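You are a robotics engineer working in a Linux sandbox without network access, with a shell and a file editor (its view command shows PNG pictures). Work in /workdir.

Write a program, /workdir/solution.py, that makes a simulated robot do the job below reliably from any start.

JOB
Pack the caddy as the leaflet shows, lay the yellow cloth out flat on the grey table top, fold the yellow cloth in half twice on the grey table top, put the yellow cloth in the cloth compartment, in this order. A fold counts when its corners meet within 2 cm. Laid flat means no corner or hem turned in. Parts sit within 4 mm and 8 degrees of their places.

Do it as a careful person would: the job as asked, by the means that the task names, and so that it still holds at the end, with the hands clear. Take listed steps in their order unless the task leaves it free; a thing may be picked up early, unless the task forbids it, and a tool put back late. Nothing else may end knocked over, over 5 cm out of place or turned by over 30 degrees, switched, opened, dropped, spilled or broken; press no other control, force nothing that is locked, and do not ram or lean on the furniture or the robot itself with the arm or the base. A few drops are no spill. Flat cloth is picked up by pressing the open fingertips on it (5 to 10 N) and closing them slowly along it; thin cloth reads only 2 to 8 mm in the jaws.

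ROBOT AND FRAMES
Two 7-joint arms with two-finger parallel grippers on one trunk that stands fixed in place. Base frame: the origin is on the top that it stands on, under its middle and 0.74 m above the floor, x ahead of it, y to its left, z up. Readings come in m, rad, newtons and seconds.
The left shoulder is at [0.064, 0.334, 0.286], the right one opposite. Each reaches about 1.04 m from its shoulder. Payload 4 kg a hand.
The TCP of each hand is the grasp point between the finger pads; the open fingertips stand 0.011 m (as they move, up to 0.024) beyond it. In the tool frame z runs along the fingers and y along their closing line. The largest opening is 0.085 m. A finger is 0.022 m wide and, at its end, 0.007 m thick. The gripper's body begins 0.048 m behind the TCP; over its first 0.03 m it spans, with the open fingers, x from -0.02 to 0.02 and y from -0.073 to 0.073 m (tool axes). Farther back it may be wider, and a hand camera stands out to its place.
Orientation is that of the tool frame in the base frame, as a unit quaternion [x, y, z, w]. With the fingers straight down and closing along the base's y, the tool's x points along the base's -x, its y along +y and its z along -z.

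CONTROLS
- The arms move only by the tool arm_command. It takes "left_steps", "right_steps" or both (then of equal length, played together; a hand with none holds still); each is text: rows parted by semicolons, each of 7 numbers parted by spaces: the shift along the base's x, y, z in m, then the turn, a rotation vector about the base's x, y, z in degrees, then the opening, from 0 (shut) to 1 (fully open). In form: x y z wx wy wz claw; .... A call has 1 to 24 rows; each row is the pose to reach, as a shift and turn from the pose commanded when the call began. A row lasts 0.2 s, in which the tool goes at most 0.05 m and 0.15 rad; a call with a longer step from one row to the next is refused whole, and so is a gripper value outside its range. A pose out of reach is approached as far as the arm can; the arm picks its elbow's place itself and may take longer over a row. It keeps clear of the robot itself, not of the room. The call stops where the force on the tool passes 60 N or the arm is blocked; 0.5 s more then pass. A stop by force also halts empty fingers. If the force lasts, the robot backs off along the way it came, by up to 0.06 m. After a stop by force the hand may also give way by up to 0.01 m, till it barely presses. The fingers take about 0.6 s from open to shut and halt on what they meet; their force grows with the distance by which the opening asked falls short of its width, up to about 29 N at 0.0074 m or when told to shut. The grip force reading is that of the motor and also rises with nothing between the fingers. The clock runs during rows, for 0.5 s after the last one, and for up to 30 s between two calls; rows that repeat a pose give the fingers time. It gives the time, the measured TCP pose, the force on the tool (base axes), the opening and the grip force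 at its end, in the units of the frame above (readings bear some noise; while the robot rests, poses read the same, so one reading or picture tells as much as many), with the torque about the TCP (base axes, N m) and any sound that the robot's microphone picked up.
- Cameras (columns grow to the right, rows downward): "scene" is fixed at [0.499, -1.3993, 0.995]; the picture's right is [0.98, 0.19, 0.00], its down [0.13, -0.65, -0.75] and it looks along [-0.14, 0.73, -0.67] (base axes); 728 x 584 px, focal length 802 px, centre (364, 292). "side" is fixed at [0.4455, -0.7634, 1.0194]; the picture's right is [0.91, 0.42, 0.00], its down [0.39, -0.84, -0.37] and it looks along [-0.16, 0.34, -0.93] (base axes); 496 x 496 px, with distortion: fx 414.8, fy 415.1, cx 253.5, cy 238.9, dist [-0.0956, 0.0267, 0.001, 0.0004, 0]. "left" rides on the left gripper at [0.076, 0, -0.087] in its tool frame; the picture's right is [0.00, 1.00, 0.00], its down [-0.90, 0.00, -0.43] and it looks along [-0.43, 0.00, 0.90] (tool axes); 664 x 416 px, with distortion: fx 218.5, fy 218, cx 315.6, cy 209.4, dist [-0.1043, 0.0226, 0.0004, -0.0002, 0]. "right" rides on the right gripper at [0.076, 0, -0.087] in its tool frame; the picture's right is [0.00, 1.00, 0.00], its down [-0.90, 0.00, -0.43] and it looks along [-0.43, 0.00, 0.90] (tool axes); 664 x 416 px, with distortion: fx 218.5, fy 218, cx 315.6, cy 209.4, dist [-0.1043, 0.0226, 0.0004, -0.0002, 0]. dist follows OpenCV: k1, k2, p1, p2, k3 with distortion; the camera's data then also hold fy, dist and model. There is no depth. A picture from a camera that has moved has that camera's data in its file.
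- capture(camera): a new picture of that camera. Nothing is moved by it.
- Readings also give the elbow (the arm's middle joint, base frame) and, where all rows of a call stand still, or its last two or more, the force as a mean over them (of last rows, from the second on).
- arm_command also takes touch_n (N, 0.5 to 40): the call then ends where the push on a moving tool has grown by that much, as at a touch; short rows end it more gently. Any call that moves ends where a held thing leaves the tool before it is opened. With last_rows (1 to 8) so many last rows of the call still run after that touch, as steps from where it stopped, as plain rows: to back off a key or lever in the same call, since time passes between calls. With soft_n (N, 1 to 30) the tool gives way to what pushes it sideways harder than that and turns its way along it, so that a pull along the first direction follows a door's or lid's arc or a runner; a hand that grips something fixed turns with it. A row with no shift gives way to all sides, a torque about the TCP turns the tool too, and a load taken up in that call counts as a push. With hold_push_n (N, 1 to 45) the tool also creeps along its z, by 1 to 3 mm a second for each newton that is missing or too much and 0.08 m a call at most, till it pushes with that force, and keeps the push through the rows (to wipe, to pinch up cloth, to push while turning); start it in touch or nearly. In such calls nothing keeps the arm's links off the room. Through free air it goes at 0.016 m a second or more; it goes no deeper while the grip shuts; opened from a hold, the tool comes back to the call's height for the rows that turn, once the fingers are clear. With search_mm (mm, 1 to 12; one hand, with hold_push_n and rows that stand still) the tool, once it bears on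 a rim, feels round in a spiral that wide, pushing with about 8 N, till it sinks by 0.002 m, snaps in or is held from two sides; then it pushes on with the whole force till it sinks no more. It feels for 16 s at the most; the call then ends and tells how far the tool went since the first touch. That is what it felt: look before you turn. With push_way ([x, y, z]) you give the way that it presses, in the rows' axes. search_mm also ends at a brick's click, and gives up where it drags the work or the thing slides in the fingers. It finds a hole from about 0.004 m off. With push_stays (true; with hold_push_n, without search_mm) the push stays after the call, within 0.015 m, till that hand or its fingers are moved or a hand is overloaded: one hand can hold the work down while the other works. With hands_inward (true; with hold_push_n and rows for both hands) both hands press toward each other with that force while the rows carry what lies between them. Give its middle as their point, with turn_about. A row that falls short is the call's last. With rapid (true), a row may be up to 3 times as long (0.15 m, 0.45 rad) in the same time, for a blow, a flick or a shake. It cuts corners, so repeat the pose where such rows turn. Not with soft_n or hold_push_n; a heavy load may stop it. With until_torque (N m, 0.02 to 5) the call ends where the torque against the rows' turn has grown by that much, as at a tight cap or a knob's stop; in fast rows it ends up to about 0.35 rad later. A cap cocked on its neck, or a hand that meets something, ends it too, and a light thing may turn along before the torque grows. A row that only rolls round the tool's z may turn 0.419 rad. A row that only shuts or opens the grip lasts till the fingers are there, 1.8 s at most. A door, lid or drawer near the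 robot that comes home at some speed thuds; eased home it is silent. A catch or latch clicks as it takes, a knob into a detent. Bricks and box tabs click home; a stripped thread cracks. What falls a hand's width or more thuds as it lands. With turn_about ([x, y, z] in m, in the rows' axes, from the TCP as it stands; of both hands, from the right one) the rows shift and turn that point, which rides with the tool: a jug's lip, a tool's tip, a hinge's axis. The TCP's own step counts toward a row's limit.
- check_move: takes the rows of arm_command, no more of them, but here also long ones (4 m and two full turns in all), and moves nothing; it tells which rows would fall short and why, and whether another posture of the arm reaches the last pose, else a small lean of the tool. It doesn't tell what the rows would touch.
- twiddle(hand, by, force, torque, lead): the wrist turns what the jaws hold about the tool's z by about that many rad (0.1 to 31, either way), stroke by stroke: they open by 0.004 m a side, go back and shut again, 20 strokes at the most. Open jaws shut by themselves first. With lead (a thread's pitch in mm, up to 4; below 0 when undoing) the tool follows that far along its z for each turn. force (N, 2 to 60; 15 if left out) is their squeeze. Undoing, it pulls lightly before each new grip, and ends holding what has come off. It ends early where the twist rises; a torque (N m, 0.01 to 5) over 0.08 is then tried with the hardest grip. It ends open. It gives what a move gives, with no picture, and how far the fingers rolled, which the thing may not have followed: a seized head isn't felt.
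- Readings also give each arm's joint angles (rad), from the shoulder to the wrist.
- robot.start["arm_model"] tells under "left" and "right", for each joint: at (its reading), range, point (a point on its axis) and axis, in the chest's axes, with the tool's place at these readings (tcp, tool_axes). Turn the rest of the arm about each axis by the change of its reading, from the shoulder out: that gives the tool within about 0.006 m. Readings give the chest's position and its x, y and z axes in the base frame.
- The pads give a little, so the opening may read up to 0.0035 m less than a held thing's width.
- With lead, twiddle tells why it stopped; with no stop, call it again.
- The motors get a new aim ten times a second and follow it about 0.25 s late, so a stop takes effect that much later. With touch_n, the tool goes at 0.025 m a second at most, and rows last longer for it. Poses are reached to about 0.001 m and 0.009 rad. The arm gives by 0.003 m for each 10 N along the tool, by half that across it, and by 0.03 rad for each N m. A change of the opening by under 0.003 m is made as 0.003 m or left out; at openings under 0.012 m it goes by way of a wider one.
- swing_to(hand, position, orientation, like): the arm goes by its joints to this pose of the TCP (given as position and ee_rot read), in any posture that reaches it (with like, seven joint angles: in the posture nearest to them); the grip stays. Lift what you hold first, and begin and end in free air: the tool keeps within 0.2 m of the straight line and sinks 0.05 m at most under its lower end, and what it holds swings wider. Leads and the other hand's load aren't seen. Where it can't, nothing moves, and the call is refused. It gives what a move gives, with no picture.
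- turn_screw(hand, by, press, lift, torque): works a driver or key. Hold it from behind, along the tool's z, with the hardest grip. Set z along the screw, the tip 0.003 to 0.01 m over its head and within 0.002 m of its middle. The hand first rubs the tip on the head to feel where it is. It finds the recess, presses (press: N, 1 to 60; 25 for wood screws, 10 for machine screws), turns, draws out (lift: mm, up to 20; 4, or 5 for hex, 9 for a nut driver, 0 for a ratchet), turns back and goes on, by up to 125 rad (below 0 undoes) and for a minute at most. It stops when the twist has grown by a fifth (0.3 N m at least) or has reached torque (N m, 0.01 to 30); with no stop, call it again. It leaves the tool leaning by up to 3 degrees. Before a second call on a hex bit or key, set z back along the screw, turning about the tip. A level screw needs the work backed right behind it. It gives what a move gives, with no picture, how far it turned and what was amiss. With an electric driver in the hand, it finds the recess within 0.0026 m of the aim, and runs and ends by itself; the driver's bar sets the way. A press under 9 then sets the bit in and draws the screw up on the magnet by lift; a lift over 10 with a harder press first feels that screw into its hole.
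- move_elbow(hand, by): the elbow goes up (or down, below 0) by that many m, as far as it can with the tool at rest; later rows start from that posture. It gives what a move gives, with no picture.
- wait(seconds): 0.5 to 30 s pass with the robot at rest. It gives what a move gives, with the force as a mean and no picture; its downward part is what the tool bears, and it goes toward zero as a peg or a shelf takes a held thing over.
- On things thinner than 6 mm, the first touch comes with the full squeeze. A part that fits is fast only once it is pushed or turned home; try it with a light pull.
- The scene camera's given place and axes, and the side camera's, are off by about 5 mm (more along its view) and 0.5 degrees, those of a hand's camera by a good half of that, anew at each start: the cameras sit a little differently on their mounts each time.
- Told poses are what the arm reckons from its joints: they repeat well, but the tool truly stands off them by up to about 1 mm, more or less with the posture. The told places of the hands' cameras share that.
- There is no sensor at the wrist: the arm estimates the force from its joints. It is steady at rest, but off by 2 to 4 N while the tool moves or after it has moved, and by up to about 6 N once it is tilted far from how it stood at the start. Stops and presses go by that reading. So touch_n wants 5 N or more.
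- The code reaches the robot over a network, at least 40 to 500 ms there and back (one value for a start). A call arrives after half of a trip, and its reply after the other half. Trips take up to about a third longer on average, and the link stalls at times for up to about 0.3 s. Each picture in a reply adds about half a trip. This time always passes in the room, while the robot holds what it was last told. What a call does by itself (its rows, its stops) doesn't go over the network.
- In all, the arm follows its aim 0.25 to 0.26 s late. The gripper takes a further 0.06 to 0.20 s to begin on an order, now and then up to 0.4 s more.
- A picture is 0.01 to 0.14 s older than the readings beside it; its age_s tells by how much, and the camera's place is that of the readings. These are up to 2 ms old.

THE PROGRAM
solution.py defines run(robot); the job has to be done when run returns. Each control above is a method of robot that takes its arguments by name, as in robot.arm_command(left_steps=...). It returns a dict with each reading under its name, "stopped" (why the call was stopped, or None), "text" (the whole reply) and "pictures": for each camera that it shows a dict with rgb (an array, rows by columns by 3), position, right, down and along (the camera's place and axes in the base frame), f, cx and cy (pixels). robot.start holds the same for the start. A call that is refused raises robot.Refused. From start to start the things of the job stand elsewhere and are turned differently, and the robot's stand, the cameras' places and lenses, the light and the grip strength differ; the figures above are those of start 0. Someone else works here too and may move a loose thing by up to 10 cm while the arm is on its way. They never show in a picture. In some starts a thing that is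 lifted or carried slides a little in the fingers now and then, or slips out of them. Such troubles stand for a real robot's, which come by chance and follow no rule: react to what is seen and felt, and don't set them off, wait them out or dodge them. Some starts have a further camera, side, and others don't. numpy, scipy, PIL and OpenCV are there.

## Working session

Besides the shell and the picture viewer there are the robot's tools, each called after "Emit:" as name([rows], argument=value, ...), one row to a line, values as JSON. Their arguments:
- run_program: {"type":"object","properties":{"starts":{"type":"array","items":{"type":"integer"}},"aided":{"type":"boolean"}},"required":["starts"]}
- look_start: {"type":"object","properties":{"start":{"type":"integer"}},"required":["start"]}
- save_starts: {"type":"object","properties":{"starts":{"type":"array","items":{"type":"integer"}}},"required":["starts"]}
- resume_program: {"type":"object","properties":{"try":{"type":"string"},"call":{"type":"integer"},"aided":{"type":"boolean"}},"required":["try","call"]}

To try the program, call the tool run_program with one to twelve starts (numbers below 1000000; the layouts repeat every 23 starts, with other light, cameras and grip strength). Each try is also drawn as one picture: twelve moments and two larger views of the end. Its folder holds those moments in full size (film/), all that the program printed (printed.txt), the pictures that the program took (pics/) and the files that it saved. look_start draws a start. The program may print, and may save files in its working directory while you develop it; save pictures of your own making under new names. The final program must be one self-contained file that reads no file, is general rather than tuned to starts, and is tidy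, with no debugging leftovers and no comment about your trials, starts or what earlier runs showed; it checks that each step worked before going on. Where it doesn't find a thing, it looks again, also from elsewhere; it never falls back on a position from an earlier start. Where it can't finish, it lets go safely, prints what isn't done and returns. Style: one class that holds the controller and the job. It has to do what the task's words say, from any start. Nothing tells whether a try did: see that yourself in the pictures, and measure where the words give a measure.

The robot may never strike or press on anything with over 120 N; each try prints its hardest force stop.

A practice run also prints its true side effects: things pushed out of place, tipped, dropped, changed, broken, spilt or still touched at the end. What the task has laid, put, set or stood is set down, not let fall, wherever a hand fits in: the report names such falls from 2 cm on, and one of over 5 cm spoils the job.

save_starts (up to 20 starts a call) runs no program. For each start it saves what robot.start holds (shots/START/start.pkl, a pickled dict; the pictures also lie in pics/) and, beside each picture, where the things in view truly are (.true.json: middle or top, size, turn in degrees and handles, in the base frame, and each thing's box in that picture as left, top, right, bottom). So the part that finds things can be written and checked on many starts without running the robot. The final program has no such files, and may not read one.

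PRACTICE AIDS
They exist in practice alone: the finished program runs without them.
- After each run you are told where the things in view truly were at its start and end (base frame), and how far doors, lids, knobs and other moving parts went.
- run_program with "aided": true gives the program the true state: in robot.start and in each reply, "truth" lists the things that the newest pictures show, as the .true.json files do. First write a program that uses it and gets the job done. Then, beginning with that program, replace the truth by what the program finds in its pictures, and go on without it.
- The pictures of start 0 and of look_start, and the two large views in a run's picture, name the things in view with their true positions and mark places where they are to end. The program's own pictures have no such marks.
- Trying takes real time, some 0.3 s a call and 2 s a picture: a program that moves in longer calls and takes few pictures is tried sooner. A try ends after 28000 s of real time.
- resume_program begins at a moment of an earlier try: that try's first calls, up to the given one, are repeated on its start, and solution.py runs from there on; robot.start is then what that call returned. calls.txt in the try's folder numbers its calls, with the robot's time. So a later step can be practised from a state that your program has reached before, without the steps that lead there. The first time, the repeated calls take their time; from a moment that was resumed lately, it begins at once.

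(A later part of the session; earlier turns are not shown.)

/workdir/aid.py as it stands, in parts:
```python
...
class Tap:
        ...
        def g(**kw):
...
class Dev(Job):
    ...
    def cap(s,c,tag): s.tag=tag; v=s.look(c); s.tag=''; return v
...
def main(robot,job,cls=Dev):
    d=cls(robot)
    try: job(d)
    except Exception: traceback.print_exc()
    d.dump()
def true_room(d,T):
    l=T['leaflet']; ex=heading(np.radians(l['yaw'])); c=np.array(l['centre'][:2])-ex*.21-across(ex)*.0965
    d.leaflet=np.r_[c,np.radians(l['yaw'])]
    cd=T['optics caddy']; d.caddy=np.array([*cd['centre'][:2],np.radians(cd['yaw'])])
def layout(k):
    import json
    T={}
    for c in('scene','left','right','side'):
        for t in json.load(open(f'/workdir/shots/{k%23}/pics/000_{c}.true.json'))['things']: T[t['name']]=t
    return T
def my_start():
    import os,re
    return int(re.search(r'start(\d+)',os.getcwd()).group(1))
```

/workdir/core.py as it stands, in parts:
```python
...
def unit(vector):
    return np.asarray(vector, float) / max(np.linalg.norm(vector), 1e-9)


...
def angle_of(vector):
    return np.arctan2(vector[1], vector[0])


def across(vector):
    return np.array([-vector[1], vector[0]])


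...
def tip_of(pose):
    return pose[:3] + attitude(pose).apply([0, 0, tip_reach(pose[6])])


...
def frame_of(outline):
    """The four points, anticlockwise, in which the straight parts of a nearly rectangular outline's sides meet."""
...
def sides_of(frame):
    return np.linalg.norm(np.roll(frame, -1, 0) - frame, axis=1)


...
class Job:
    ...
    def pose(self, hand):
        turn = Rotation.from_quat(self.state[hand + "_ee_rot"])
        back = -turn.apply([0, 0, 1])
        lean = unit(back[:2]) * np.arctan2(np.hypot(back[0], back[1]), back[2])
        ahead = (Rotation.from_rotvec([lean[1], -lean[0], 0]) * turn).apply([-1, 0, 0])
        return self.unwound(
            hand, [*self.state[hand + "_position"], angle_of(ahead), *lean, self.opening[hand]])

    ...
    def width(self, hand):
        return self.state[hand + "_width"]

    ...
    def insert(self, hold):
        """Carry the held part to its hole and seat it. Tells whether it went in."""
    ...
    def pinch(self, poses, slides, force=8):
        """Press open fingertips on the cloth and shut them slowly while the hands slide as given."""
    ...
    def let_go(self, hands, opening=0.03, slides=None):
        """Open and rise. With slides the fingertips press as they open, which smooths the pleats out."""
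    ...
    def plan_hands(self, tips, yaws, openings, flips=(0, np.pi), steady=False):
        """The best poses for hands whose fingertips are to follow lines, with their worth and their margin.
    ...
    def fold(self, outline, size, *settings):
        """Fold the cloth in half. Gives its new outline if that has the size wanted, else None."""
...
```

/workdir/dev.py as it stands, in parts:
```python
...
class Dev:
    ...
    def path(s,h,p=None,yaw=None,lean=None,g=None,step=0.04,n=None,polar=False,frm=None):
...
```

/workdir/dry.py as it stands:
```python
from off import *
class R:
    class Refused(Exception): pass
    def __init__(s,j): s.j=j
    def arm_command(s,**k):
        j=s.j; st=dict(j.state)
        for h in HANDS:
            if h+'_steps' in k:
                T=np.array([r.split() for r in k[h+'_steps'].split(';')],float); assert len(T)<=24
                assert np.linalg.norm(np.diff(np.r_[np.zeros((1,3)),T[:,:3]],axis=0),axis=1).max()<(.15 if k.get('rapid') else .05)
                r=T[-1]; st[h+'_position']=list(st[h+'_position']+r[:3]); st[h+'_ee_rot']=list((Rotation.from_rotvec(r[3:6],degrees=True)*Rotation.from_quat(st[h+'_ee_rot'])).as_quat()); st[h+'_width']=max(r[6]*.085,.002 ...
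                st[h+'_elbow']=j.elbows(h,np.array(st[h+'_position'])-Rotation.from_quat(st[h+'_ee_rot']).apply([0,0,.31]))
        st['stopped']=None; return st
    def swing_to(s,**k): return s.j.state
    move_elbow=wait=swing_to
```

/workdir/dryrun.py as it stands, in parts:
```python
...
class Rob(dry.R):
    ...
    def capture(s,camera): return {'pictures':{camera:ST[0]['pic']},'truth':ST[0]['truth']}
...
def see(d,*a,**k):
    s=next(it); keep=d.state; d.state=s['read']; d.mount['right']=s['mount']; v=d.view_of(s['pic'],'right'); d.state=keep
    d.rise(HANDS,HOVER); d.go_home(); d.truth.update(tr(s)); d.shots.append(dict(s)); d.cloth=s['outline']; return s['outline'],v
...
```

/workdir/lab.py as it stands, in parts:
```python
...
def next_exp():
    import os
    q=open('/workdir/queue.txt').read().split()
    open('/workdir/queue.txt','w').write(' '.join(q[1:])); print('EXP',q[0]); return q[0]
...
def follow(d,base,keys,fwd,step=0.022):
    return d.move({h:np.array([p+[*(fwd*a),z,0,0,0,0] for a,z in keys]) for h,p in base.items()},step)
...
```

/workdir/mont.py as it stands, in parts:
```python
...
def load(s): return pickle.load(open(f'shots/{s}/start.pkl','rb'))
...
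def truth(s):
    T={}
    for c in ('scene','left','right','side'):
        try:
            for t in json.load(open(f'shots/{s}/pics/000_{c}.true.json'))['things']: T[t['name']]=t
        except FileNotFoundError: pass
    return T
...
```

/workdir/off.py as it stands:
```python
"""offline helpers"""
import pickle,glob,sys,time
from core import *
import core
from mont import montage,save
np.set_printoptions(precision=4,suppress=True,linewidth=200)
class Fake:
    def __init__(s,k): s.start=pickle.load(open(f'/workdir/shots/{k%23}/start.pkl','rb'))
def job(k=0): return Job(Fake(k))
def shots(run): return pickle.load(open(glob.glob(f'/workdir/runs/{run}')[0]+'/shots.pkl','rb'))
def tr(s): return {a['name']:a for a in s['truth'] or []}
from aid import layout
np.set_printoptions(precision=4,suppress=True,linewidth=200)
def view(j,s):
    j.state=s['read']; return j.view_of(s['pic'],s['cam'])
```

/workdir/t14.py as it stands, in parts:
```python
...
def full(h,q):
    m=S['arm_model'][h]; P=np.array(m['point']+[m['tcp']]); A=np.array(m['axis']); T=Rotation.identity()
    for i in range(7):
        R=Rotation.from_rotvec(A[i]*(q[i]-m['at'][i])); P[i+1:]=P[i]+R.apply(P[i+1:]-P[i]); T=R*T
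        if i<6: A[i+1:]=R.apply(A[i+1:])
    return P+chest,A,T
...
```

```bash
cd /workdir && cat src/f_parts.py aid.py dryrun.py
```

```text
    # ---- Seeing the parts ----

    def outlines(self, view, name, foot, axis):
        """The outlines of a part's pieces in a picture with their colours, the farthest first."""
        side = unit(np.cross(axis, (0.6, 0.64, 0.48)))
        ring = circle(20) @ np.array([side, np.cross(axis, side)])
        pieces = PARTS[name].pieces
        ends = np.array([[foot + axis * z + ring * radius for z, radius in ((z0, r0), (z1, r1))]
                         for z0, z1, r0, r1, _ in pieces])
        pixels = self.project(view, ends).reshape(len(pieces), -1, 2).astype(np.float32)
        eye = (self.eye(view)[0] - foot) @ axis
        order = np.argsort([-abs((z0 + z1) / 2 - eye) for z0, z1, *_ in pieces])
        return [(cv2.convexHull(pixels[k])[:, 0], pieces[k][4]) for k in order]

    def covered(self, view, things):
        """The pixels that parts, given by name, foot and axis, cover, with a margin."""
        mask = np.zeros(view["free"].shape, np.uint8)
        for thing in things:
            for outline, _ in self.outlines(view, *thing):
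                cv2.fillConvexPoly(mask, outline.round().astype(np.int32), 1)
        return cv2.dilate(mask, np.ones((9, 9), np.uint8))

    def clues(self, view, name, others):
        """The evidence for each of a part's colours, less what other parts and the caddy account for."""
        shown = 1 - self.covered(view, others)
        colours = {piece[4] for piece in PARTS[name].pieces} - {None, None if name in self.fallen else "white"}
        clues = {colour: self.evidence(view, colour) * shown for colour in sorted(colours)}
        if "blue" in clues:
            caddy, foam = self.caddy_pixels(view) > 0, self.caddy_pixels(view, FOAM_FROM)
            value = view["hsv"][..., 2]
            usual = np.median(np.r_[value[caddy & (foam == 0) & (clues["blue"] > 0.5)], 0.9])
            brighter = np.clip((value / usual - 1.14 + 0.25 * foam) * 8, -0.2, 1)
            clues["blue"] = np.where(caddy, np.minimum(clues["blue"], brighter), clues["blue"])
        if "dark" in clues:
            blacker = np.clip((0.34 - view["hsv"][..., 2]) * 8, 0, 0.4)
            clues["dark"] = np.where(self.caddy_pixels(view, FOAM_FROM),
                                     np.minimum(clues["dark"], blacker), clues["dark"])
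        return clues

    def part_scorer(self, view, clues, name, around):
        """A function that tells how well the part, at a foot and axis near a point, explains a picture.

        It gives the sum of the evidence for the part's colours under it, and the area that shows them.
        """
        middle = self.project(view, around)
        half = int(view["focal"][0] * 0.08 / max((around - view["origin"]) @ view["axes"][:, 2], 0.1)) + 6
        zoom = max(1, min(4, 130 // half))
        corner = middle.round() - half
        shift = np.array([[1, 0, corner[0] + 0.5 / zoom - 0.5], [0, 1, corner[1] + 0.5 / zoom - 0.5]])
        shift[:, :2] /= zoom
        size = (2 * half * zoom,) * 2
        maps = [cv2.warpAffine(image, shift, size, flags=cv2.INTER_LINEAR | cv2.WARP_INVERSE_MAP)
                for image in clues.values()]
        codes = {colour: code for code, colour in enumerate(clues, 1)}

        def score(foot, axis):
            drawn = np.zeros(size, np.uint8)
            for outline, colour in self.outlines(view, name, foot, axis):
                cv2.fillConvexPoly(drawn, ((outline - shift[:, 2]) * zoom * 16).astype(np.int32),
                                   codes.get(colour, 0), shift=4)
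            sums = np.zeros(2)
            for code, image in enumerate(maps, 1):
                mask = cv2.compare(drawn, code, cv2.CMP_EQ)
                sums += np.array([cv2.mean(image, mask)[0], 1]) * cv2.countNonZero(mask)
            return sums / zoom ** 2

        return score

    def fit_part(self, score, name, foot, axis, ways, pivots=()):
        """Shift a part along given ways and swing it about given pivots till it scores best."""
        half = PARTS[name].height / 2

        def stance(values):
            turn = values[len(ways):] @ np.reshape(pivots, (-1, 3)) * 40
            swung = Rotation.from_rotvec(turn).apply(axis)
            return foot + (axis - swung) * half + values[:len(ways)] @ ways, swung

        count = len(ways) + len(pivots)
        values, total = climb(lambda trial: score(*stance(trial))[0], np.zeros(count), [0.004] * count, 6)
        return Sighting(*stance(values), total, total / max(score(*stance(values))[1], 1))

    def refit_part(self, view, name, foot, axis, ways, pivots=(), others=()):
        """Fit a part to a picture near where it is thought to be."""
        score = self.part_scorer(view, self.clues(view, name, others), name, foot + axis * PARTS[name].height / 2)
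        return self.fit_part(score, name, foot, axis, ways, pivots)

    def caddy_pixels(self, view, start=-1.0):
        """The pixels that the caddy covers, from some way along it on."""
        corners = np.array([(1, 1), (1, -1), (-1, -1), (-1, 1)]) * (CADDY_SIZE[:2] / 2 + 0.003)
        corners[:, 0] = np.maximum(corners[:, 0], start - 0.006)
        rim = np.linspace(corners, np.roll(corners, -1, 0), 9, axis=1).reshape(-1, 2)
        mask = np.zeros(view["free"].shape, np.uint8)
        for height in (0, CADDY_SIZE[2] / 2, CADDY_SIZE[2]):
            cv2.fillPoly(mask, [self.project(view, level(placed(self.caddy, rim), height)).astype(np.int32)], 1)
        return mask

    def support(self, place):
        """The height of what is under a spot: table, compartment or foam."""
        local = self.in_caddy(place)
        if (np.abs(local) > CADDY_SIZE[:2] / 2).any():
            return 0.0
        return FOAM_TOP if local[0] > FOAM_FROM else CADDY_FLOOR

    def on_table(self, place):
        """Whether a spot is on the table in front of the leaflet, clear of the robot and in its reach."""
        reach = np.linalg.norm(place - self.shoulder["right"][:2])
        return (self.room_distance(level(place, 0.01)) > 0 and place @ heading(WALL[0]) > TABLE_FRONT - 0.03
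                and 0.07 < reach < 0.85 and np.linalg.norm(place) > 0.09)

    def patches(self, view, clue, name, height):
        """The area and middle of each patch of a colour that could belong to a part at some height."""
        mask = cv2.morphologyEx((clue > 0.3).astype(np.uint8), cv2.MORPH_CLOSE, np.ones((3, 3), np.uint8))
        _, _, stats, middles = cv2.connectedComponentsWithStats(mask)
        for area, middle in zip(stats[1:, cv2.CC_STAT_AREA], middles[1:]):
            place = self.cast(view, middle, height)[0]
            pixel = (level(place, height) - view["origin"]) @ view["axes"][:, 2] / view["focal"][0]
            if 0.08 < area * (pixel / PARTS[name].radius) ** 2 < 20 and self.on_table(place):
                yield area, middle

    def find_standing(self, view, name, near=None):
        """Where a picture shows a part standing on the table, or None."""
        part = PARTS[name]
        colour = next(piece[4] for piece in part.pieces if piece[4] not in (None, "white"))
        rise = np.mean([piece[:2] for piece in part.pieces if piece[4] == colour])
        clues = self.clues(view, name, self.parts_over_caddy(()))
        clue = clues[colour] * (1 - self.caddy_pixels(view)) if colour in ("blue", "dark") else clues[colour]
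        found = []
        for area, middle in self.patches(view, clue, name, rise):
            place = self.cast(view, middle, rise)[0]
            if near is not None and np.linalg.norm(place - near[:2]) > 0.16:
                continue
            away = unit(place - view["origin"][:2]) * part.radius
            score = self.part_scorer(view, clues, name, level(place, rise))
            foot = max((level(place + share * away, 0) for share in (0, 0.4, 0.8)), key=lambda spot: score(spot, UP)[0])
            fit = self.fit_part(score, name, foot, UP, LEVEL_WAYS)
            if fit.share > 0.45 and fit.total > 0.35 * area:
                found.append(fit)
        return max(found, key=lambda fit: fit.share, default=None)

    def other_parts(self, name):
        return self.parts_over_caddy((other, *stance) for other, stance in self.parts.items() if other != name)

    def find_fallen(self, views, name, near):
        """How a part lies, leans or stands near a spot, by pictures from several sides; or None."""
        part = PARTS[name]
        clues = [self.clues(view, name, self.other_parts(name)) for view in views]
        axes = np.r_[[UP, -UP], level(circle(12), 0), level(circle(8) * 0.6, 0.8), level(circle(6) * 0.6, -0.8)]
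        heights = np.abs(axes[:, 2]) * part.height / 2 + np.hypot(axes[:, 0], axes[:, 1]) * part.radius
        trials = []
        for view, own in zip(views, clues):
            for colour, clue in own.items():
                rise = np.mean([piece[:2] for piece in part.pieces if piece[4] == colour])
                for _, middle in self.patches(view, clue, name, FOAM_TOP):
                    place = self.cast(view, middle, FOAM_TOP)[0]
                    if np.linalg.norm(place - near[:2]) > 0.2:
                        continue
                    point = level(place, FOAM_TOP)
                    scores = [self.part_scorer(other, maps, name, point) for other, maps in zip(views, clues)
                              if other is view or self.sample(other, other["free"], point[None, None]) > 0.5]

                    def score(foot, axis, scores=scores):
                        return sum(one(foot, axis) for one in scores)

                    for axis, height in zip(axes, self.support(place) + heights + axes[:, 2] * (rise - part.height / 2)):
                        foot = level(self.cast(view, middle, height)[0], height) - axis * rise
                        trials.append((score(foot, axis)[0], score, foot, axis))
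        trials.sort(key=lambda trial: -trial[0])
        fits = [self.fit_part(score, name, foot, axis, np.eye(3), np.linalg.svd(axis[None])[2][1:])
                for _, score, foot, axis in trials[:8]]
        return max((fit for fit in fits if fit.share > 0.2 and 0 < fit.foot[2] + fit.axis[2] * part.height / 2 < 0.1),
                   key=lambda fit: fit.total, default=None)

    def note_parts(self, view):
        """Bring the places of the loose parts up to date. Gives the names of those that were seen."""
        seen = []
        for name in PARTS:
            stance = self.parts.get(name)
            if name in self.packed or name == self.held or name in self.fallen and stance is None:
                continue
            if name in self.fallen:
                sighting = self.refit_part(view, name, *stance, LEVEL_WAYS, [UP], self.other_parts(name))
            else:
                sighting = self.find_standing(view, name, stance and stance[0])
            if sighting and sighting.share > 0.15:
                self.parts[name] = sighting[:2]
                seen.append(name)
        return seen
"""dev subclass: logging, truth"""
import sys, time, pickle, traceback
from core import *
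import core
np.set_printoptions(precision=3,suppress=True,linewidth=200)
class Tap:
    def __init__(s,robot,job): s._r=robot; s._j=job; s.start=robot.start; s.Refused=robot.Refused; s.n=0
    def __getattr__(s,k):
        f=getattr(s._r,k)
        def g(**kw):
            t=time.time(); r=f(**kw); s.n+=1; j=s._j
            if 'truth' in r and k=='capture': j.truth.update({a['name']:a for a in r['truth']})
            if k=='capture':
                c=kw['camera']; j.shots.append(dict(cam=c,tag=j.tag,pic=r['pictures'][c],truth=r.get('truth'),n=s.n,mount=j.mount.get(c,np.zeros(6)).copy(),read={a:b for a,b in j.state.items() if a not in('pictures','truth','arm_model','text')},marks=[]))
                cl={a['name']:a for a in r.get('truth') or []}.get('yellow cloth')
                j.log(f'[{s.n}] cap {len(j.shots)-1} {c} {j.tag}',cl and (cl['own_corners'],cl['lies_open']) or '')
            elif 'left_position' in r:
                for h in HANDS:
                    if h+'_steps' in kw or kw.get('hand')==h:
                        j.log(f"[{s.n}] {k[:5] if k!='arm_command' else ''} t={r['time']:.0f} rt={time.time()-t:.0f} {h[0]} n={kw.get(h+'_steps','').count(';')+1} p={r[h+'_position']} F={r[h+'_wrist_force']} w={r[h+'_width']} g={r[h+'_grip_force']} q={np.round(r[h+'_joint angles'],1).tolist()} ev={(r[h+'_elbow'][0]+r[h+'_elbow'][1])*.707:.2f} {str(r['stopped'] or '')[:100]}")
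            return r
        return g
class Dev(Job):
    def __init__(s,robot):
        s.LOG=open('log.txt','w'); s.shots=[]; s.tag=''; s.truth={a['name']:a for a in robot.start.get('truth') or []}
        st=dict(robot.start)
        if 'arm_model' not in st:
            S=pickle.load(open('/workdir/shots/1/start.pkl','rb')); st['arm_model']=S['arm_model']; st['chest position']=S['chest position']
        t=Tap(robot,s); t.start=st
        Job.__init__(s,t)
        for h in HANDS:
            if st[h+'_grip_force']>8: s.opening[h]=0.0
    def log(s,*a): print(*a,file=s.LOG,flush=True)
    def note(s,*a): s.log('##',*a)
    def cap(s,c,tag): s.tag=tag; v=s.look(c); s.tag=''; return v
    def own(s): return np.array(s.truth['yellow cloth']['own_corners'])[:,:2]
    def dump(s): pickle.dump(s.shots,open('shots.pkl','wb'))
def main(robot,job,cls=Dev):
    d=cls(robot)
    try: job(d)
    except Exception: traceback.print_exc()
    d.dump()
def true_room(d,T):
    l=T['leaflet']; ex=heading(np.radians(l['yaw'])); c=np.array(l['centre'][:2])-ex*.21-across(ex)*.0965
    d.leaflet=np.r_[c,np.radians(l['yaw'])]
    cd=T['optics caddy']; d.caddy=np.array([*cd['centre'][:2],np.radians(cd['yaw'])])
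def layout(k):
    import json
    T={}
    for c in('scene','left','right','side'):
        for t in json.load(open(f'/workdir/shots/{k%23}/pics/000_{c}.true.json'))['things']: T[t['name']]=t
    return T
def my_start():
    import os,re
    return int(re.search(r'start(\d+)',os.getcwd()).group(1))
"""dry run of solution.py: kinematic robot, stored cloth pictures. usage: dryrun.py start run/start:index ..."""
import os,sys,copy
from ca import *
import dry,aid,solution
from aid import true_room
st=int(sys.argv[1]); ST=[]
for a in sys.argv[2:]:
    if a[0]=='R':
        w,h,t=map(float,a[2:].split(',')); ST.append({**ST[-1],'outline':evenly(placed(np.r_[.22,0,np.radians(t)],np.array([(1,1),(-1,1),(-1,-1),(1,-1)])*(w/2,h/2)),.002)}); continue
    r,ix=a.split(':'); S=shots(r.replace('/','_start')); ST+=[S[int(i)] for i in ix.split(',')]
class Rob(dry.R):
    start=Fake(st).start
    def capture(s,camera): return {'pictures':{camera:ST[0]['pic']},'truth':ST[0]['truth']}
    def arm_command(s,**k):
        r=dry.R.arm_command(s,**k); r.pop('truth',None); return r
rob=Rob(None); it=itertools.cycle(ST)
def survey(d): true_room(d,layout(st)); rob.j=d; d.cloth=np.array([[.15,-.18]]); d.rise(HANDS,.36); d.go_home()
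def see(d,*a,**k):
    s=next(it); keep=d.state; d.state=s['read']; d.mount['right']=s['mount']; v=d.view_of(s['pic'],'right'); d.state=keep
    d.rise(HANDS,HOVER); d.go_home(); d.truth.update(tr(s)); d.shots.append(dict(s)); d.cloth=s['outline']; return s['outline'],v
_i=aid.Dev.__init__
def init(d,r): _i(d,r); rob.j=d
aid.Dev.__init__=init
core.Job.survey=survey; core.Job.see_cloth=see; core.Job.pack_part=lambda *a,**k:True; core.Job.pack=lambda *a,**k:True
os.makedirs(f'/tmp/dry_start{st}',exist_ok=True); os.chdir(f'/tmp/dry_start{st}'); solution.run(rob)
```

```bash
cd /workdir && ls runs | tr '\n' ' '; echo; ls runs/012_start1 | head -20; for r in runs/01[2-9]* runs/02[0-4]*; do echo "== $r"; head -c 700 $r/printed.txt; echo; done
```

```text
003_start0 004_start0 004_start3 005_start0 005_start1 005_start3 005_start5 006_start3 007_start1 008_start1 009_start1 010_start1 011_start1 012_start1 013_start1 014_start1 015_start1 016_start1 017_start1 018_start1 019_start1 020_start1 021_start1 022_start1 023_start0 023_start1 023_start10 023_start11 023_start2 023_start3 023_start4 023_start5 023_start6 023_start7 023_start8 023_start9 024_start0 024_start3 024_start6 024_start8 025_start12 025_start13 025_start14 025_start15 025_start16 025_start17 025_start18 025_start19 025_start20 025_start21 025_start22 025_start25 026_start17 026_start18 026_start22 026_start25 027_start1 027_start14 027_start5 027_start9 028_start1 028_start14 028_start5 028_start9 029_start1 029_start19 029_start20 029_start9 030_start1 031_start1 032_start1 033_start0 033_start2 033_start3 033_start5 033_start7 033_start9 034_start0 034_start2 034_start3 034_start5 034_start7 034_start9 035_start1 035_start10 035_start11 035_start12 035_start2 035_start4 035_start5 035_start6 035_start8 035_start9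 036_start13 036_start14 036_start15 036_start16 036_start17 036_start18 036_start19 036_start20 036_start21 036_start22 037_start13 037_start14 037_start15 037_start16 037_start17 037_start18 037_start19 037_start20 037_start21 037_start22 038_start14 039_start14 040_start14 041_start0 041_start1 041_start10 041_start11 041_start2 041_start3 041_start4 041_start5 041_start6 041_start7 041_start8 041_start9 042_start11 043_start11 044_start14 045_start12 045_start13 045_start14 045_start15 045_start16 045_start17 045_start18 045_start19 045_start20 045_start21 045_start22 045_start23 
calls.txt
film
film.png
log.txt
pics
printed.txt
shots.pkl
solution.py
== runs/012_start1

== runs/013_start1

== runs/014_start1

== runs/015_start1
c15 [0.0019] [[5.0, 16.0], [2.0, -13.0], [2.0, -4.0], [0.0, 10.0]]
c4 [0.0019] [[4.0, 17.0], [0.0, -14.0], [3.0, -1.0], [0.0, 5.0]]
c60 [0.0024] [[2.0, 31.0], [3.0, -28.0], [7.0, -16.0], [-2.0, 20.0]]
par6 [0.0019] [[-9.0, 21.0], [-5.0, -17.0], [-1.0, -6.0], [-8.0, 12.0]]
fold [0.0024] [[8.0, 12.0], [10.0, -9.0], [14.0, -1.0], [10.0, 3.0]]
perp_on [0.0024] [[24.0, 21.0], [3.0, -16.0], [2.0, -11.0], [27.0, 7.0]]
perp_off [0.0029] [[-6.0, 17.0], [11.0, -35.0], [8.0, -36.0], [-6.0, 6.0]]
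perp_off_roll [0.0029] [[-7.0, 24.0], [-1.0, -33.0], [-6.0, -35.0], [-8.0, 13.0]]

== runs/016_start1
f30 [0.0079] before [284. 286.] drawn in [40. 17.]
f10slow [0.0019] before [247. 278.] drawn in [46. 18.]
f20 [0.006] before [233. 280.] drawn in [34. 28.]
f10fast [0.0079] before [214. 265.] drawn in [46. 35.]
pitch [0.0036] before [213. 267.] drawn in [42. 23.]
pitch2 [0.0053] before [205. 268.] drawn in [41. 24.]

== runs/017_start1
[0.  3.1] 0 0.7 ['stopped', 'text', 'left hand would fall short', 'right hand would fall short', 'truth', 'pictures'] left hand would fall short: row 1 (row 1: the arm would meet the other arm; short by 0.253 m and 1.065 rad; no clear posture reaches the last pose from here; it does with the tool turned by [-0.262, 0.0, -0.017] rad about the base axes)
right hand would fall short: row 1 (row 1: the arm would meet the other arm; short by 0.159 m and 0.052 rad; no clear posture reaches the last pose from here; it does with the tool tu
[0.  3.1] 0.15 0.7  left hand would fall short: row 1 (row 1: the arm would meet the other arm; short by 0.255 m and 1.082 rad; another posture of the arm reache
== runs/018_start1
0.30109238624572754 {'slides': {'left': array([0., 0.]), 'right': array([0., 0.])}, 'margin': np.float64(0.030981379945708154), 'place': array([ 0.304, -0.013]), 'forward': array([0.966, 0.259]), 'turned': np.float64(0.2935907931536259)}
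True
True
margins 0.022014156284606436 -0.023855978125151202
{'slides': {'left': array([0., 0.]), 'right': array([0., 0.])}, 'margin': np.float64(0.016804594376676616), 'place': array([ 0.237, -0.064]), 'forward': array([ 0.259, -0.966]), 'turned': np.float64(-0.0044526613517756886)}
False [0.0072, 0.0]
False

== runs/019_start1
[-16. -22.   1.  -0.] 0.044
[-16. -23.  -0.  -0.] 0.044
[-16. -24.  -0.  -1.] 0.044
[-16. -25.  -0.  -1.] 0.044
a upper-lower fwd/side mm [[32.0, 25.0], [-3.0, -10.0]] len [130.  94. 126. 126.]
b upper-lower fwd/side mm [[44.0, 30.0], [-1.0, -13.0]] len [129.  84. 128. 127.]
c upper-lower fwd/side mm [[43.0, 35.0], [1.0, -15.0]] len [128.  85. 128. 129.]
d upper-lower fwd/side mm [[47.0, 24.0], [-21.0, -13.0]] len [124.  82. 129. 102.]
e upper-lower fwd/side mm [[46.0, 23.0], [-0.0, -14.0]] len [128.  82. 128. 127.]

== runs/020_start1
0 [[0.178, -0.149, 0.044], [0.178, 0.084, 0.072], [0.203, 0.117, 0.036], [0.192, -0.167, 0.041]] [[2.5, 0.6, 0.0], [-0.3, 3.3, -0.5]]
0 [[0.178, -0.149, 0.044], [0.179, 0.084, 0.072], [0.203, 0.117, 0.036], [0.192, -0.167, 0.041]] [[2.5, 0.6, 0.0], [-0.3, 3.3, -0.5]]
stretch [[0.175, -0.146, 0.046], [0.18, 0.084, 0.076], [0.205, 0.117, 0.036], [0.193, -0.167, 0.041]] [[2.5, -2.4, -0.3], [-0.3, 4.6, -0.4]]
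vert [[0.175, -0.145, 0.077], [0.176, 0.084, 0.105], [0.202, 0.114, 0.061], [0.195, -0.17, 0.071]] [[4.4, 0.0, -0.9], [-0.8, 4.6, 0.4]]
hor [[0.178, -0.146, 0.045], [0.186, 0.082, 0.072], [0.207, 0.115, 0.03], [0.194, -0.169, 0.041]] [[2.8, -0.2, 1.3], [-1.3, 1.9, 2.2]]
hor [[0.176, -0.146,
== runs/021_start1
0 [[0.112, -0.163, 0.005], [0.136, 0.117, 0.001], [0.347, 0.123, 0.005], [0.363, -0.162, 0.004]]
0.03 [[0.113, -0.155, 0.006], [0.148, 0.121, 0.001], [0.355, 0.115, 0.004], [0.354, -0.168, 0.004]]
0.06 [[0.134, -0.153, 0.007], [0.182, 0.122, 0.001], [0.346, 0.11, 0.005], [0.335, -0.172, 0.004]]
0.09 [[0.171, -0.154, 0.004], [0.205, 0.104, 0.001], [0.324, 0.11, 0.003], [0.304, -0.173, 0.003]]
0.12 [[0.207, -0.154, 0.001], [0.248, 0.076, 0.021], [0.292, 0.113, 0.003], [0.273, -0.171, 0.002]]
0.15 [[0.214, -0.155, 0.026], [0.253, 0.082, 0.053], [0.252, 0.116, 0.02], [0.237, -0.169, 0.023]]

== runs/022_start1
0.034 [[0.0, 0.0], [0.0, 0.0], [0.0, 0.0], [0.0, 0.0]] [0.0343, 0.0336] [10.9, 3.2]
0.021 [[3.0, 0.0], [6.0, 1.0], [5.0, -1.0], [-8.0, 0.0]] [0.0192, 0.0184] [6.1, 7.8]
0.0123 [[7.0, 0.0], [10.0, 2.0], [-2.0, 0.0], [-12.0, 2.0]] [0.0108, 0.0103] [4.8, 8.8]
0.008 [[10.0, -1.0], [13.0, 2.0], [-5.0, 1.0], [-16.0, 2.0]] [0.0067, 0.0053] [6.6, 7.3]
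0.0 [[11.0, -1.0], [13.0, 1.0], [-5.0, 1.0], [-16.0, 2.0]] [0.0065, 0.0019] [7.4, 7.1]

== runs/023_start0
True
skip over2 [-0.034]

== runs/023_start1
True
skip over2 [-0.034]

== runs/023_start10
True
skip over2 [-0.034]

== runs/023_start11
True
skip over2 [-0.034]

== runs/023_start2
True
skip over2 [-0.034]

== runs/023_start3
True
skip over2 [-0.034]

== runs/023_start4
True
skip over2 [-0.034]

== runs/023_start5
True
skip over2 [-0.034]

== runs/023_start6
True
skip over2 [-0.034]

== runs/023_start7
True
skip over2 [-0.034]

== runs/023_start8
True
skip over2 [-0.034]

== runs/023_start9
True
skip over2 [-0.034]

== runs/024_start0
calib True orange co w0.0408 z0 ; blue cove w0.0408 z-0 ; magnifyin w0.0275 z0 ; lens brus w0.0219 z17 [ 0.2 -0.4 -0.1]; swab tube w0.0284 z-0 ; lens clea w0.0340 z-0 ; air blowe w0.0405 z1 ; 
== runs/024_start3
calib True orange co w0.0412 z1 ; blue cove w0.0409 z0 ; magnifyin w0.0281 z18 [-5.1  1.8 -0. ]; lens brus w0.0220 z17 [ 1.9 -0.7  0.1]; swab tube w0.0281 z18 [-2.1 -0.6 -0.1]; lost lens cleaner bottle

== runs/024_start6
calib True orange co w0.0408 z-0 ; blue cove w0.0408 z0 ; magnifyin w0.0281 z1 ; lens brus w0.0221 z0 ; swab tube w0.0276 z-1 ; lost lens cleaner bottle

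== runs/024_start8
calib True orange co w0.0413 z-1 ; blue cove w0.0409 z-0 ; magnifyin w0.0281 z0 ; moved lens brush 0.163
slip lens brush {'name': 'lens brush', 'centre': [0.451, -0.688, 0.037], 'size': [0.022, 0.022, 0.074], 'yaw': -91.0, 'tilt': 0, 'foot_top_z': [0.0, 0.074]}
swab tube w0.0284 z-0 ; lens clea w0.0340 z0 ; air blowe w0.0403 z1 ; 
```

```bash
cd /workdir && cat runs/015_start1/solution.py; for r in 007 008 009 010 011 012 013 014; do echo "== $r"; wc -c runs/${r}_start1/solution.py; grep -c . runs/${r}_start1/calls.txt; done; cat runs/012_start1/solution.py; python3 -c "
import pickle
S=pickle.load(open('runs/045_start13/shots.pkl','rb'))
print([t for t in S[-1]['truth'] if 'cloth' in t['name']])"
```

```text
import sys, os, traceback
sys.path.insert(0,'/workdir')
from dev import *
def job(d):
    d.cap('right','T0'); h='right'
    C=own(d)[:,:2]; o=C.mean(0); e=unit(C[0]+C[3]-C[1]-C[2]); n=np.array([-e[1],e[0]]); n*=np.sign(n[0])
    def test(name,p,closing,w,F,slide=0,lean=None,rows=6):
        y=pickyaw(h,p,ang(closing)+np.pi/2,2.6); S=closing*slide*w/2
        G=(p,y,S) if lean is None else (p,y,S,lean)
        r=pinch3(d,{h:G},w,push=F,n=rows,hover=0.03)
        d.cap(h,name); print(name,r,np.round((own(d)[:,:2]-C)*1000).tolist())
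        spread(d,{h:-S},w,push=F,up=0.03)
    test('c15',o+n*0.07,e,0.034,15)
    test('c4',o+n*0.07,e,0.034,4)
    test('c60',o+n*0.07,e,0.06,7)
    test('par6',o+n*0.004,e,0.034,7)
    test('fold',o+n*(0.1425-0.008),e,0.034,7)
    test('perp_on',o+n*0.021+e*0.08,n,0.034,7,1)
    test('perp_off',o+n*0.014-e*0.07,n,0.04,10,1)
    test('perp_off_roll',o+n*0.014,n,0.04,10,1,lean=-n*0.05)
    look(d,'right',(0.23,-0.02),tag='T2')
def run(robot):
    d=Dev(robot)
    try: job(d)
    except Exception: traceback.print_exc()
    d.dump()
== 007
1309 runs/007_start1/solution.py
49
== 008
1306 runs/008_start1/solution.py
48
== 009
1589 runs/009_start1/solution.py
34
== 010
1589 runs/010_start1/solution.py
62
== 011
1225 runs/011_start1/solution.py
79
== 012
1201 runs/012_start1/solution.py
80
== 013
1423 runs/013_start1/solution.py
96
== 014
796 runs/014_start1/solution.py
94
import sys, os, traceback
sys.path.insert(0,'/workdir')
from dev import *
def midfold(d,a,b,t,w,inset,hang,lean=0.0,end=None):
    e=unit(b-a); G={}
    for h,p,s in(('left',a,1),('right',b,-1)):
        q=p+s*e*inset
        y=ang(s*e)
        G[h]=(q,y,np.zeros(2),-s*e*lean)
    log('widths',pinch3(d,G,w))
    d.cap('left','g');d.cap('right','g')
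    A={h:tip(d,h)[:2] for h in H}
    def way(pts): return {h:[(P3(A[h]+t*x,z),G[h][1],G[h][3]) for x,z in pts] for h in H}
    carry(d,way([(0,0.05),(-0.05,hang)]),step=0.025)
    d.cap('side','hang'); d.cap('left','hang')
    carry(d,way([(-0.03,hang-0.03),(0.07,0.03),(0.1,0.004)]),step=0.02)
    d.cap('left','laid');d.cap('right','laid')
    release(d,{h:np.zeros(2) for h in H},0.03)
def job(d):
    w=0.04
    d.both({h:dict(p=d.p(h)-[0,0,0.002]) for h in H})
    spread(d,{'left':np.array([0,w/2]),'right':np.array([0,-w/2])},w)
    look(d,'right',(0.23,-0.02),tag='T1')
    C=own(d)[:,:2]
    a=(C[1]+C[2])/2; b=(C[0]+C[3])/2; t=unit(C[2]+C[3]-C[0]-C[1])
    midfold(d,a,b,t,0.034,0.014,0.15)
    look(d,'right',(0.23,-0.02),tag='T2')
def run(robot):
    d=Dev(robot)
    try: job(d)
    except Exception: traceback.print_exc()
    d.dump()
[{'name': 'yellow cloth', 'centre': [0.46, -0.404, 0.015], 'corners': [[0.437, -0.48, 0.007], [0.551, -0.41, 0.021], [0.467, -0.301, 0.007], [0.367, -0.398, 0.007]], 'top_z': 0.034, 'own_corners': [[0.397, -0.374, 0.007], [0.421, -0.434, 0.008], [0.367, -0.398, 0.007], [0.373, -0.405, 0.007]], 'lies_open': 0.23}, {'name': 'cloth compartment', 'top': [0.464, -0.391, 0.006], 'size': [0.184, 0.196], 'yaw': -50.0}]
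```

```bash
cd /workdir && cp -r src src_bak_045 && cat >> lab.py <<'E'
def plan_over(d,frame,inner,w,slide,inset=.012,loop=.008,hk=.85,end=.012,diag=0,only=None):
    """classical fold. inner: inner finger's face from the edge; slide: +1 inner stays, -1 outer stays"""
    best=(-np.inf,)
    for turn in range(4):
        if only is not None and turn!=only: continue
        a,b,c,e=np.roll(frame,turn,0)
        L=np.linalg.norm(b+c-a-e)/2
        if L<.2: continue
        f=unit(b+c-a-e); line=unit(c+e-a-b)
        for hands in (HANDS,HANDS[::-1]):
            tips={};yaws={};grips={}
            for h,(p,q,s) in zip(hands,((a,b,1),(e,c,-1))):
                cl=unit(f+diag*s*line)
                held=p+s*inset*line*(1-diag)+cl*inner; mid=held-cl*w/2
                grips[h]=Grip(mid,cl,w,cl*slide*w/2)
                start=mid+grips[h].slide; shift=start-held
                goal=q+shift+s*line*((held-p)@(s*line))-f*((held-p)@f+loop)
                R=np.linalg.norm(goal-start)/2
                keys=[(0.03,.25),(.2,.72),(.5,1),(.8,.75),(.96,.35)]
                tips[h]=np.array([[*mid,0]]+[[*(start+(goal-start)*t),R*hk*z] for t,z in keys]+[[*goal,end]])
                yaws[h]=np.full(len(tips[h]),angle_of(across(cl)))
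            sc,m,paths=d.plan_hands(tips,yaws,dict.fromkeys(hands,w),steady=True)
            if paths: best=max(best,(sc,m,dict(paths=paths,grips=grips,forward=f,turn=turn)),key=lambda x:x[0])
    return best
def rel(d,tag,f,cam='scene',ref=None):
    d.tag=tag; d.robot.capture(camera=cam); d.tag=''
    c=d.truth['yellow cloth']; C=np.array(c['own_corners']); o=d.ref
    L=lambda P:np.round(np.c_[(P[:,:2]-o)@f,(P[:,:2]-o)@across(f),P[:,2]]*1000).astype(int).tolist()
    print(tag,L(C),'tips',L(np.array([tip_of(d.pose(h)) for h in HANDS])) if d.pose('left')[2]<.3 else '',[round(d.width(h)*1000,1) for h in HANDS])
E
cat > solution.py <<'E'
import sys; sys.path.insert(0,'/workdir')
from lab import *
V=dict(A=(.041,.034,1),B=(.025,.034,1),C=(.028,.034,-1),D=(.016,.03,0))
def job(d):
    true_room(d,layout(my_start())); d.cloth=np.array([[.23,-.02]]); x=next_exp()
    o,v=see(d,'S0'); fr=frame_of(o); d.ref=fr.mean(0)
    sc,m,plan=plan_over(d,fr,*V[x[0]]); f=plan['forward']; print('margin',round(m,3),f,[np.round(p[0][3:6],2) for p in plan['paths'].values()])
    rel(d,'flat',f)
    d.pinch({h:p[0] for h,p in plan['paths'].items()},{h:g.slide for h,g in plan['grips'].items()})
    rel(d,'pinched',f,'right')
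    d.follow(plan,slice(1,4),.02); rel(d,'top',f,'right'); d.cap('scene','top')
    d.follow(plan,slice(4,None),.02); rel(d,'down',f,'right'); d.cap('scene','down')
    d.let_go(HANDS,.03); rel(d,'off',f,'right')
    o,v=see(d,'S1'); rel(d,'end',f); print(np.round(sides_of(frame_of(o))*1000))
def run(robot): main(robot,job)
E
echo A > queue.txt; python3 dryrun.py 1 041/1:6 R:.143,.281,-10; echo A B C D > queue.txt; grep -n "^6[3-6]" runs/012_start1/calls.txt
```

```text
EXP A
S0 a0.21 margin -0.039 [-0.9522  0.3056] [array([4.4 , 0.18, 0.57]), array([4.4 , 0.09, 0.29])]
flat [[106, -3, 1], [9, -9, 1], [-113, -54, 1], [-5, 47, 1]] tips  [np.float64(85.0), np.float64(85.0)]
pinched [[106, -3, 1], [9, -9, 1], [-113, -54, 1], [-5, 47, 1]] tips  [np.float64(85.0), np.float64(85.0)]
top [[106, -3, 1], [9, -9, 1], [-113, -54, 1], [-5, 47, 1]] tips [[-6, -37, 64], [-2, 38, 55]] [2.0, 2.0]
63:63 101.9 s arm_command
64:64 104.8 s arm_command
65:65 104.9 s capture
66:66 110.7 s arm_commandTraceback (most recent call last):
  File "/workdir/aid.py", line 40, in main
    try: job(d)
         ~~~^^^
  File "/workdir/solution.py", line 11, in job
    d.follow(plan,slice(1,4),.02); rel(d,'top',f,'right'); d.cap('scene','top')
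                                                           ~~~~~^^^^^^^^^^^^^^^
  File "/workdir/aid.py", line 35, in cap
    def cap(s,c,tag): s.tag=tag; v=s.look(c); s.tag=''; return v
                                   ~~~~~~^^^
  File "/workdir/core.py", line 564, in look
    return self.view_of(self.robot.capture(camera=camera)["pictures"][camera], camera)
           ~~~~~~~~~~~~^^^^^^^^^^^^^^^^^^^^^^^^^^^^^^^^^^^^^^^^^^^^^^^^^^^^^^^^^^^^^^^
  File "/workdir/core.py", line 575, in view_of
    view["free"] = self.past_fingers(view, camera)
                   ~~~~~~~~~~~~~~~~~^^^^^^^^^^^^^^
  File "/workdir/core.py", line 584, in past_fingers
    half, reach = self.width(hand) / 2, tip_reach(self.width(hand))
                  ~~~~~~~~~~^^^^^^
  File "/workdir/core.py", line 559, in width
    return self.state[hand + "_width"]
           ~~~~~~~~~~^^^^^^^^^^^^^^^^^
KeyError: 'scene_width'
```

```bash
cd /workdir && python3 - <<'E'
s=open('dryrun.py').read()
s=s.replace("rob=Rob(None); it=itertools.cycle(ST)","rob=Rob(None); it=itertools.cycle(ST[int(os.environ.get('SKIP',0)):])")
open('dryrun.py','w').write(s)
s=open('solution.py').read()
s=s.replace("d.cap('scene','top')","raw(d,'top')").replace("d.cap('scene','down')","raw(d,'down')")
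open('solution.py','w').write(s)
s=open('lab.py').read()
s=s.replace("[round(d.width(h)*1000,1) for h in HANDS])\n","[float(round(d.width(h)*1000,1)) for h in HANDS])\n")
s+="def raw(d,tag,cam='scene'): d.tag=tag; d.robot.capture(camera=cam); d.tag=''\n"
open('lab.py','w').write(s)
E
echo A > queue.txt; SKIP=1 python3 dryrun.py 1 041/1:6 R:.281,.281,-3 R:.143,.281,-10; echo A B C D > queue.txt
```

```text
EXP A
S0 a0.97 margin 0.022 [-0.0523 -0.9986] [array([ 3.09,  0.3 , -0.02]), array([-0.05,  0.  , -0.  ])]
flat [[153, -103, 1], [172, -7, 1], [160, 122, 1], [230, -8, 1]] tips  [85.0, 85.0]
pinched [[153, -103, 1], [172, -7, 1], [160, 122, 1], [230, -8, 1]] tips [[-100, 128, 8], [-99, -129, 11]] [2.0, 2.0]
top [[153, -103, 1], [172, -7, 1], [160, 122, 1], [230, -8, 1]] tips [[-4, 128, 81], [-4, -129, 84]] [2.0, 2.0]
down [[153, -103, 1], [172, -7, 1], [160, 122, 1], [230, -8, 1]] tips [[91, 129, 12], [92, -128, 15]] [2.0, 2.0]
off [[153, -103, 1], [172, -7, 1], [160, 122, 1], [230, -8, 1]] tips [[91, 129, 87], [92, -128, 88]] [30.0, 30.0]
S1 a0.49 end [[153, -103, 1], [172, -7, 1], [160, 122, 1], [230, -8, 1]] tips  [30.0, 30.0]
[143. 281. 143. 281.]
```

Emit:
resume_program(try="012_start1", call=65, aided=true)

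```text
start 1: the program ran to its end; ended at 144 s after 27 calls; force stops 0; side effects: none; picture: runs/046_start1/film.png
truly, at the start (base frame, m): optics caddy middle [0.478, -0.413, 0.014], turned -44.0 degrees; air blower middle [0.458, -0.642, 0.049], turned -95.0 degrees; lens cleaner bottle middle [0.391, -0.681, 0.044], turned -72.0 degrees; swab tube middle [0.394, -0.546, 0.04], turned 126.0 degrees; lens brush middle [0.202, -0.426, 0.037], turned -111.0 degrees; magnifying loupe middle [0.222, -0.365, 0.022], turned 23.0 degrees; blue cover glass pot middle [0.315, -0.522, 0.018], turned 127.0 degrees; orange cover glass pot middle [0.558, -0.744, 0.018], turned -14.0 degrees; yellow cloth middle [0.204, -0.168, 0.019], its own corners [[0.109, -0.147, 0.001], [0.204, -0.171, 0.001], [0.333, -0.166, 0.001], [0.2, -0.229, 0.001]], 21% lying open; grey table top top [0.354, -0.212, 0.0], turned -45.0 degrees; cloth compartment top [0.433, -0.37, 0.006], turned -44.0 degrees; leaflet middle [0.634, -0.201, 0.133], turned -47.0 degrees
truly, at the end (base frame, m): optics caddy middle [0.478, -0.413, 0.014], turned -44.0 degrees; air blower middle [0.458, -0.642, 0.049], turned -95.0 degrees; lens cleaner bottle middle [0.391, -0.681, 0.044], turned -72.0 degrees; swab tube middle [0.394, -0.546, 0.04], turned 126.0 degrees; lens brush middle [0.202, -0.426, 0.037], turned -111.0 degrees; magnifying loupe middle [0.222, -0.365, 0.022], turned 23.0 degrees; blue cover glass pot middle [0.315, -0.522, 0.018], turned 127.0 degrees; orange cover glass pot middle [0.558, -0.744, 0.018], turned -14.0 degrees; yellow cloth middle [0.247, 0.036, 0.004], its own corners [[0.107, 0.06, 0.004], [0.114, 0.115, 0.001], [0.388, 0.107, 0.005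], [0.384, 0.045, 0.008]], 50% lying open; grey table top top [0.354, -0.212, 0.0], turned -45.0 degrees; cloth compartment top [0.433, -0.37, 0.006], turned -44.0 degrees
EXP A
S0 a0.97 margin 0.023 [0.031 1.   ] [array([ 3.11, -0.  ,  0.  ]), array([ 3.11,  0.15, -0.  ])]
flat [[-141, 138, 6], [142, 130, 1], [144, -136, 3], [-140, -144, 4]] tips  [40.0, 85.2]
pinched [[-110, 141, 2], [138, 130, 1], [140, -144, 5], [-112, -144, 1]] tips [[-102, 130, 3], [-98, -129, 2]] [1.6, 2.4]
top [[-7, 135, 72], [138, 130, 1], [140, -144, 5], [-12, -141, 70]] tips [[-6, 127, 83], [-3, -127, 82]] [1.6, 2.4]
down [[90, 133, 3], [140, 130, 1], [140, -144, 5], [82, -140, 3]] tips [[91, 124, 13], [94, -126, 12]] [1.6, 2.4]
off [[84, 135, 4], [140, 130, 1], [140, -144, 5], [78, -142, 8]] tips [[90, 124, 87], [94, -125, 86]] [30.4, 29.5]
S1 a0.49 end [[84, 135, 4], [140, 130, 1], [140, -144, 5], [78, -142, 8]] tips  [30.4, 85.2]
[290. 142. 278. 139.]
```

```bash
cd /workdir && cat hv.py; cat > pv.py <<'E'
"""pv.py run[,run] tagregex cam(s) size cols [span]: crops round the cloth"""
import sys,re,pickle,glob,cv2,numpy as np
runs=sys.argv[1].split(','); rx=sys.argv[2]; cams=sys.argv[3].split(','); size=int(sys.argv[4]); cols=int(sys.argv[5]); span=float(sys.argv[6]) if len(sys.argv)>6 else .2
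T=[]
for r in runs:
  for dd in sorted(glob.glob('runs/'+r.replace('/','_start')+('' if '/' in r else '_*'))):
    for s in pickle.load(open(dd+'/shots.pkl','rb')):
        if s['cam'] not in cams or not re.fullmatch(rx,s['tag']): continue
        p=s['pic']; c=[t for t in s['truth'] or [] if t['name']=='yellow cloth']
        if not c: continue
        P=np.array(c[0]['centre'])-p['position']; z=P@p['along']; u=p['cx']+p['f']*(P@p['right'])/z; v=p['cy']+p['f']*(P@p['down'])/z
        h=min(p['f']*span/z,210); M=np.array([[2*h/size,0,u-h],[0,2*h/size,v-h]])
        im=cv2.warpAffine(np.ascontiguousarray(p['rgb']),M,(size,size),flags=cv2.INTER_CUBIC|cv2.WARP_INVERSE_MAP)
        cv2.putText(im,dd[5:].replace('_start','/')+' '+s['tag'],(3,12),0,.42,(255,0,0),1); T.append(im)
while len(T)%cols: T.append(T[0]*0)
cv2.imwrite('v/a.png',np.vstack([np.hstack(T[i:i+cols]) for i in range(0,len(T),cols)])[...,::-1])
E
python3 pv.py 046 'top|down|S1' scene,right 330 3 .18
```

```text
"""hv.py run starts tagregex size cols: crops of the fixed camera round the cloth"""
import sys,re
from off import *
run,starts,pat,N,cols=sys.argv[1:6]; N=int(N); ims=[];lab=[]; J=job()
for k in starts.split(','):
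    for i,s in enumerate(shots(f'{run}_start{k}')):
        if not re.search(pat,s['tag']+f'#{i}'): continue
        p=s['pic']; im=np.array(p['rgb']); c=tr(s).get('yellow cloth')
        if s['cam'] in('scene','side'):
            v={'camera':s['cam'],'origin':np.array(p['position']),'axes':np.array([p[q] for q in('right','down','along')]).T,'focal':np.array([p['f'],p.get('fy',p['f'])]),'centre':np.array([p['cx'],p['cy']]),'lens':np.array(p.get('dist',[0]*5),float)}
            u=J.project(v,c['centre']).astype(int); R=60; im=cv2.getRectSubPix(im,(2*R,2*R),tuple(map(float,u)))
        im=cv2.resize(im,(N,N*im.shape[0]//im.shape[1]),interpolation=cv2.INTER_CUBIC); ims.append(im); lab.append(f"{k}:{i} {s['tag']}")
save('v/a.png',montage(ims,int(cols),lab))
```

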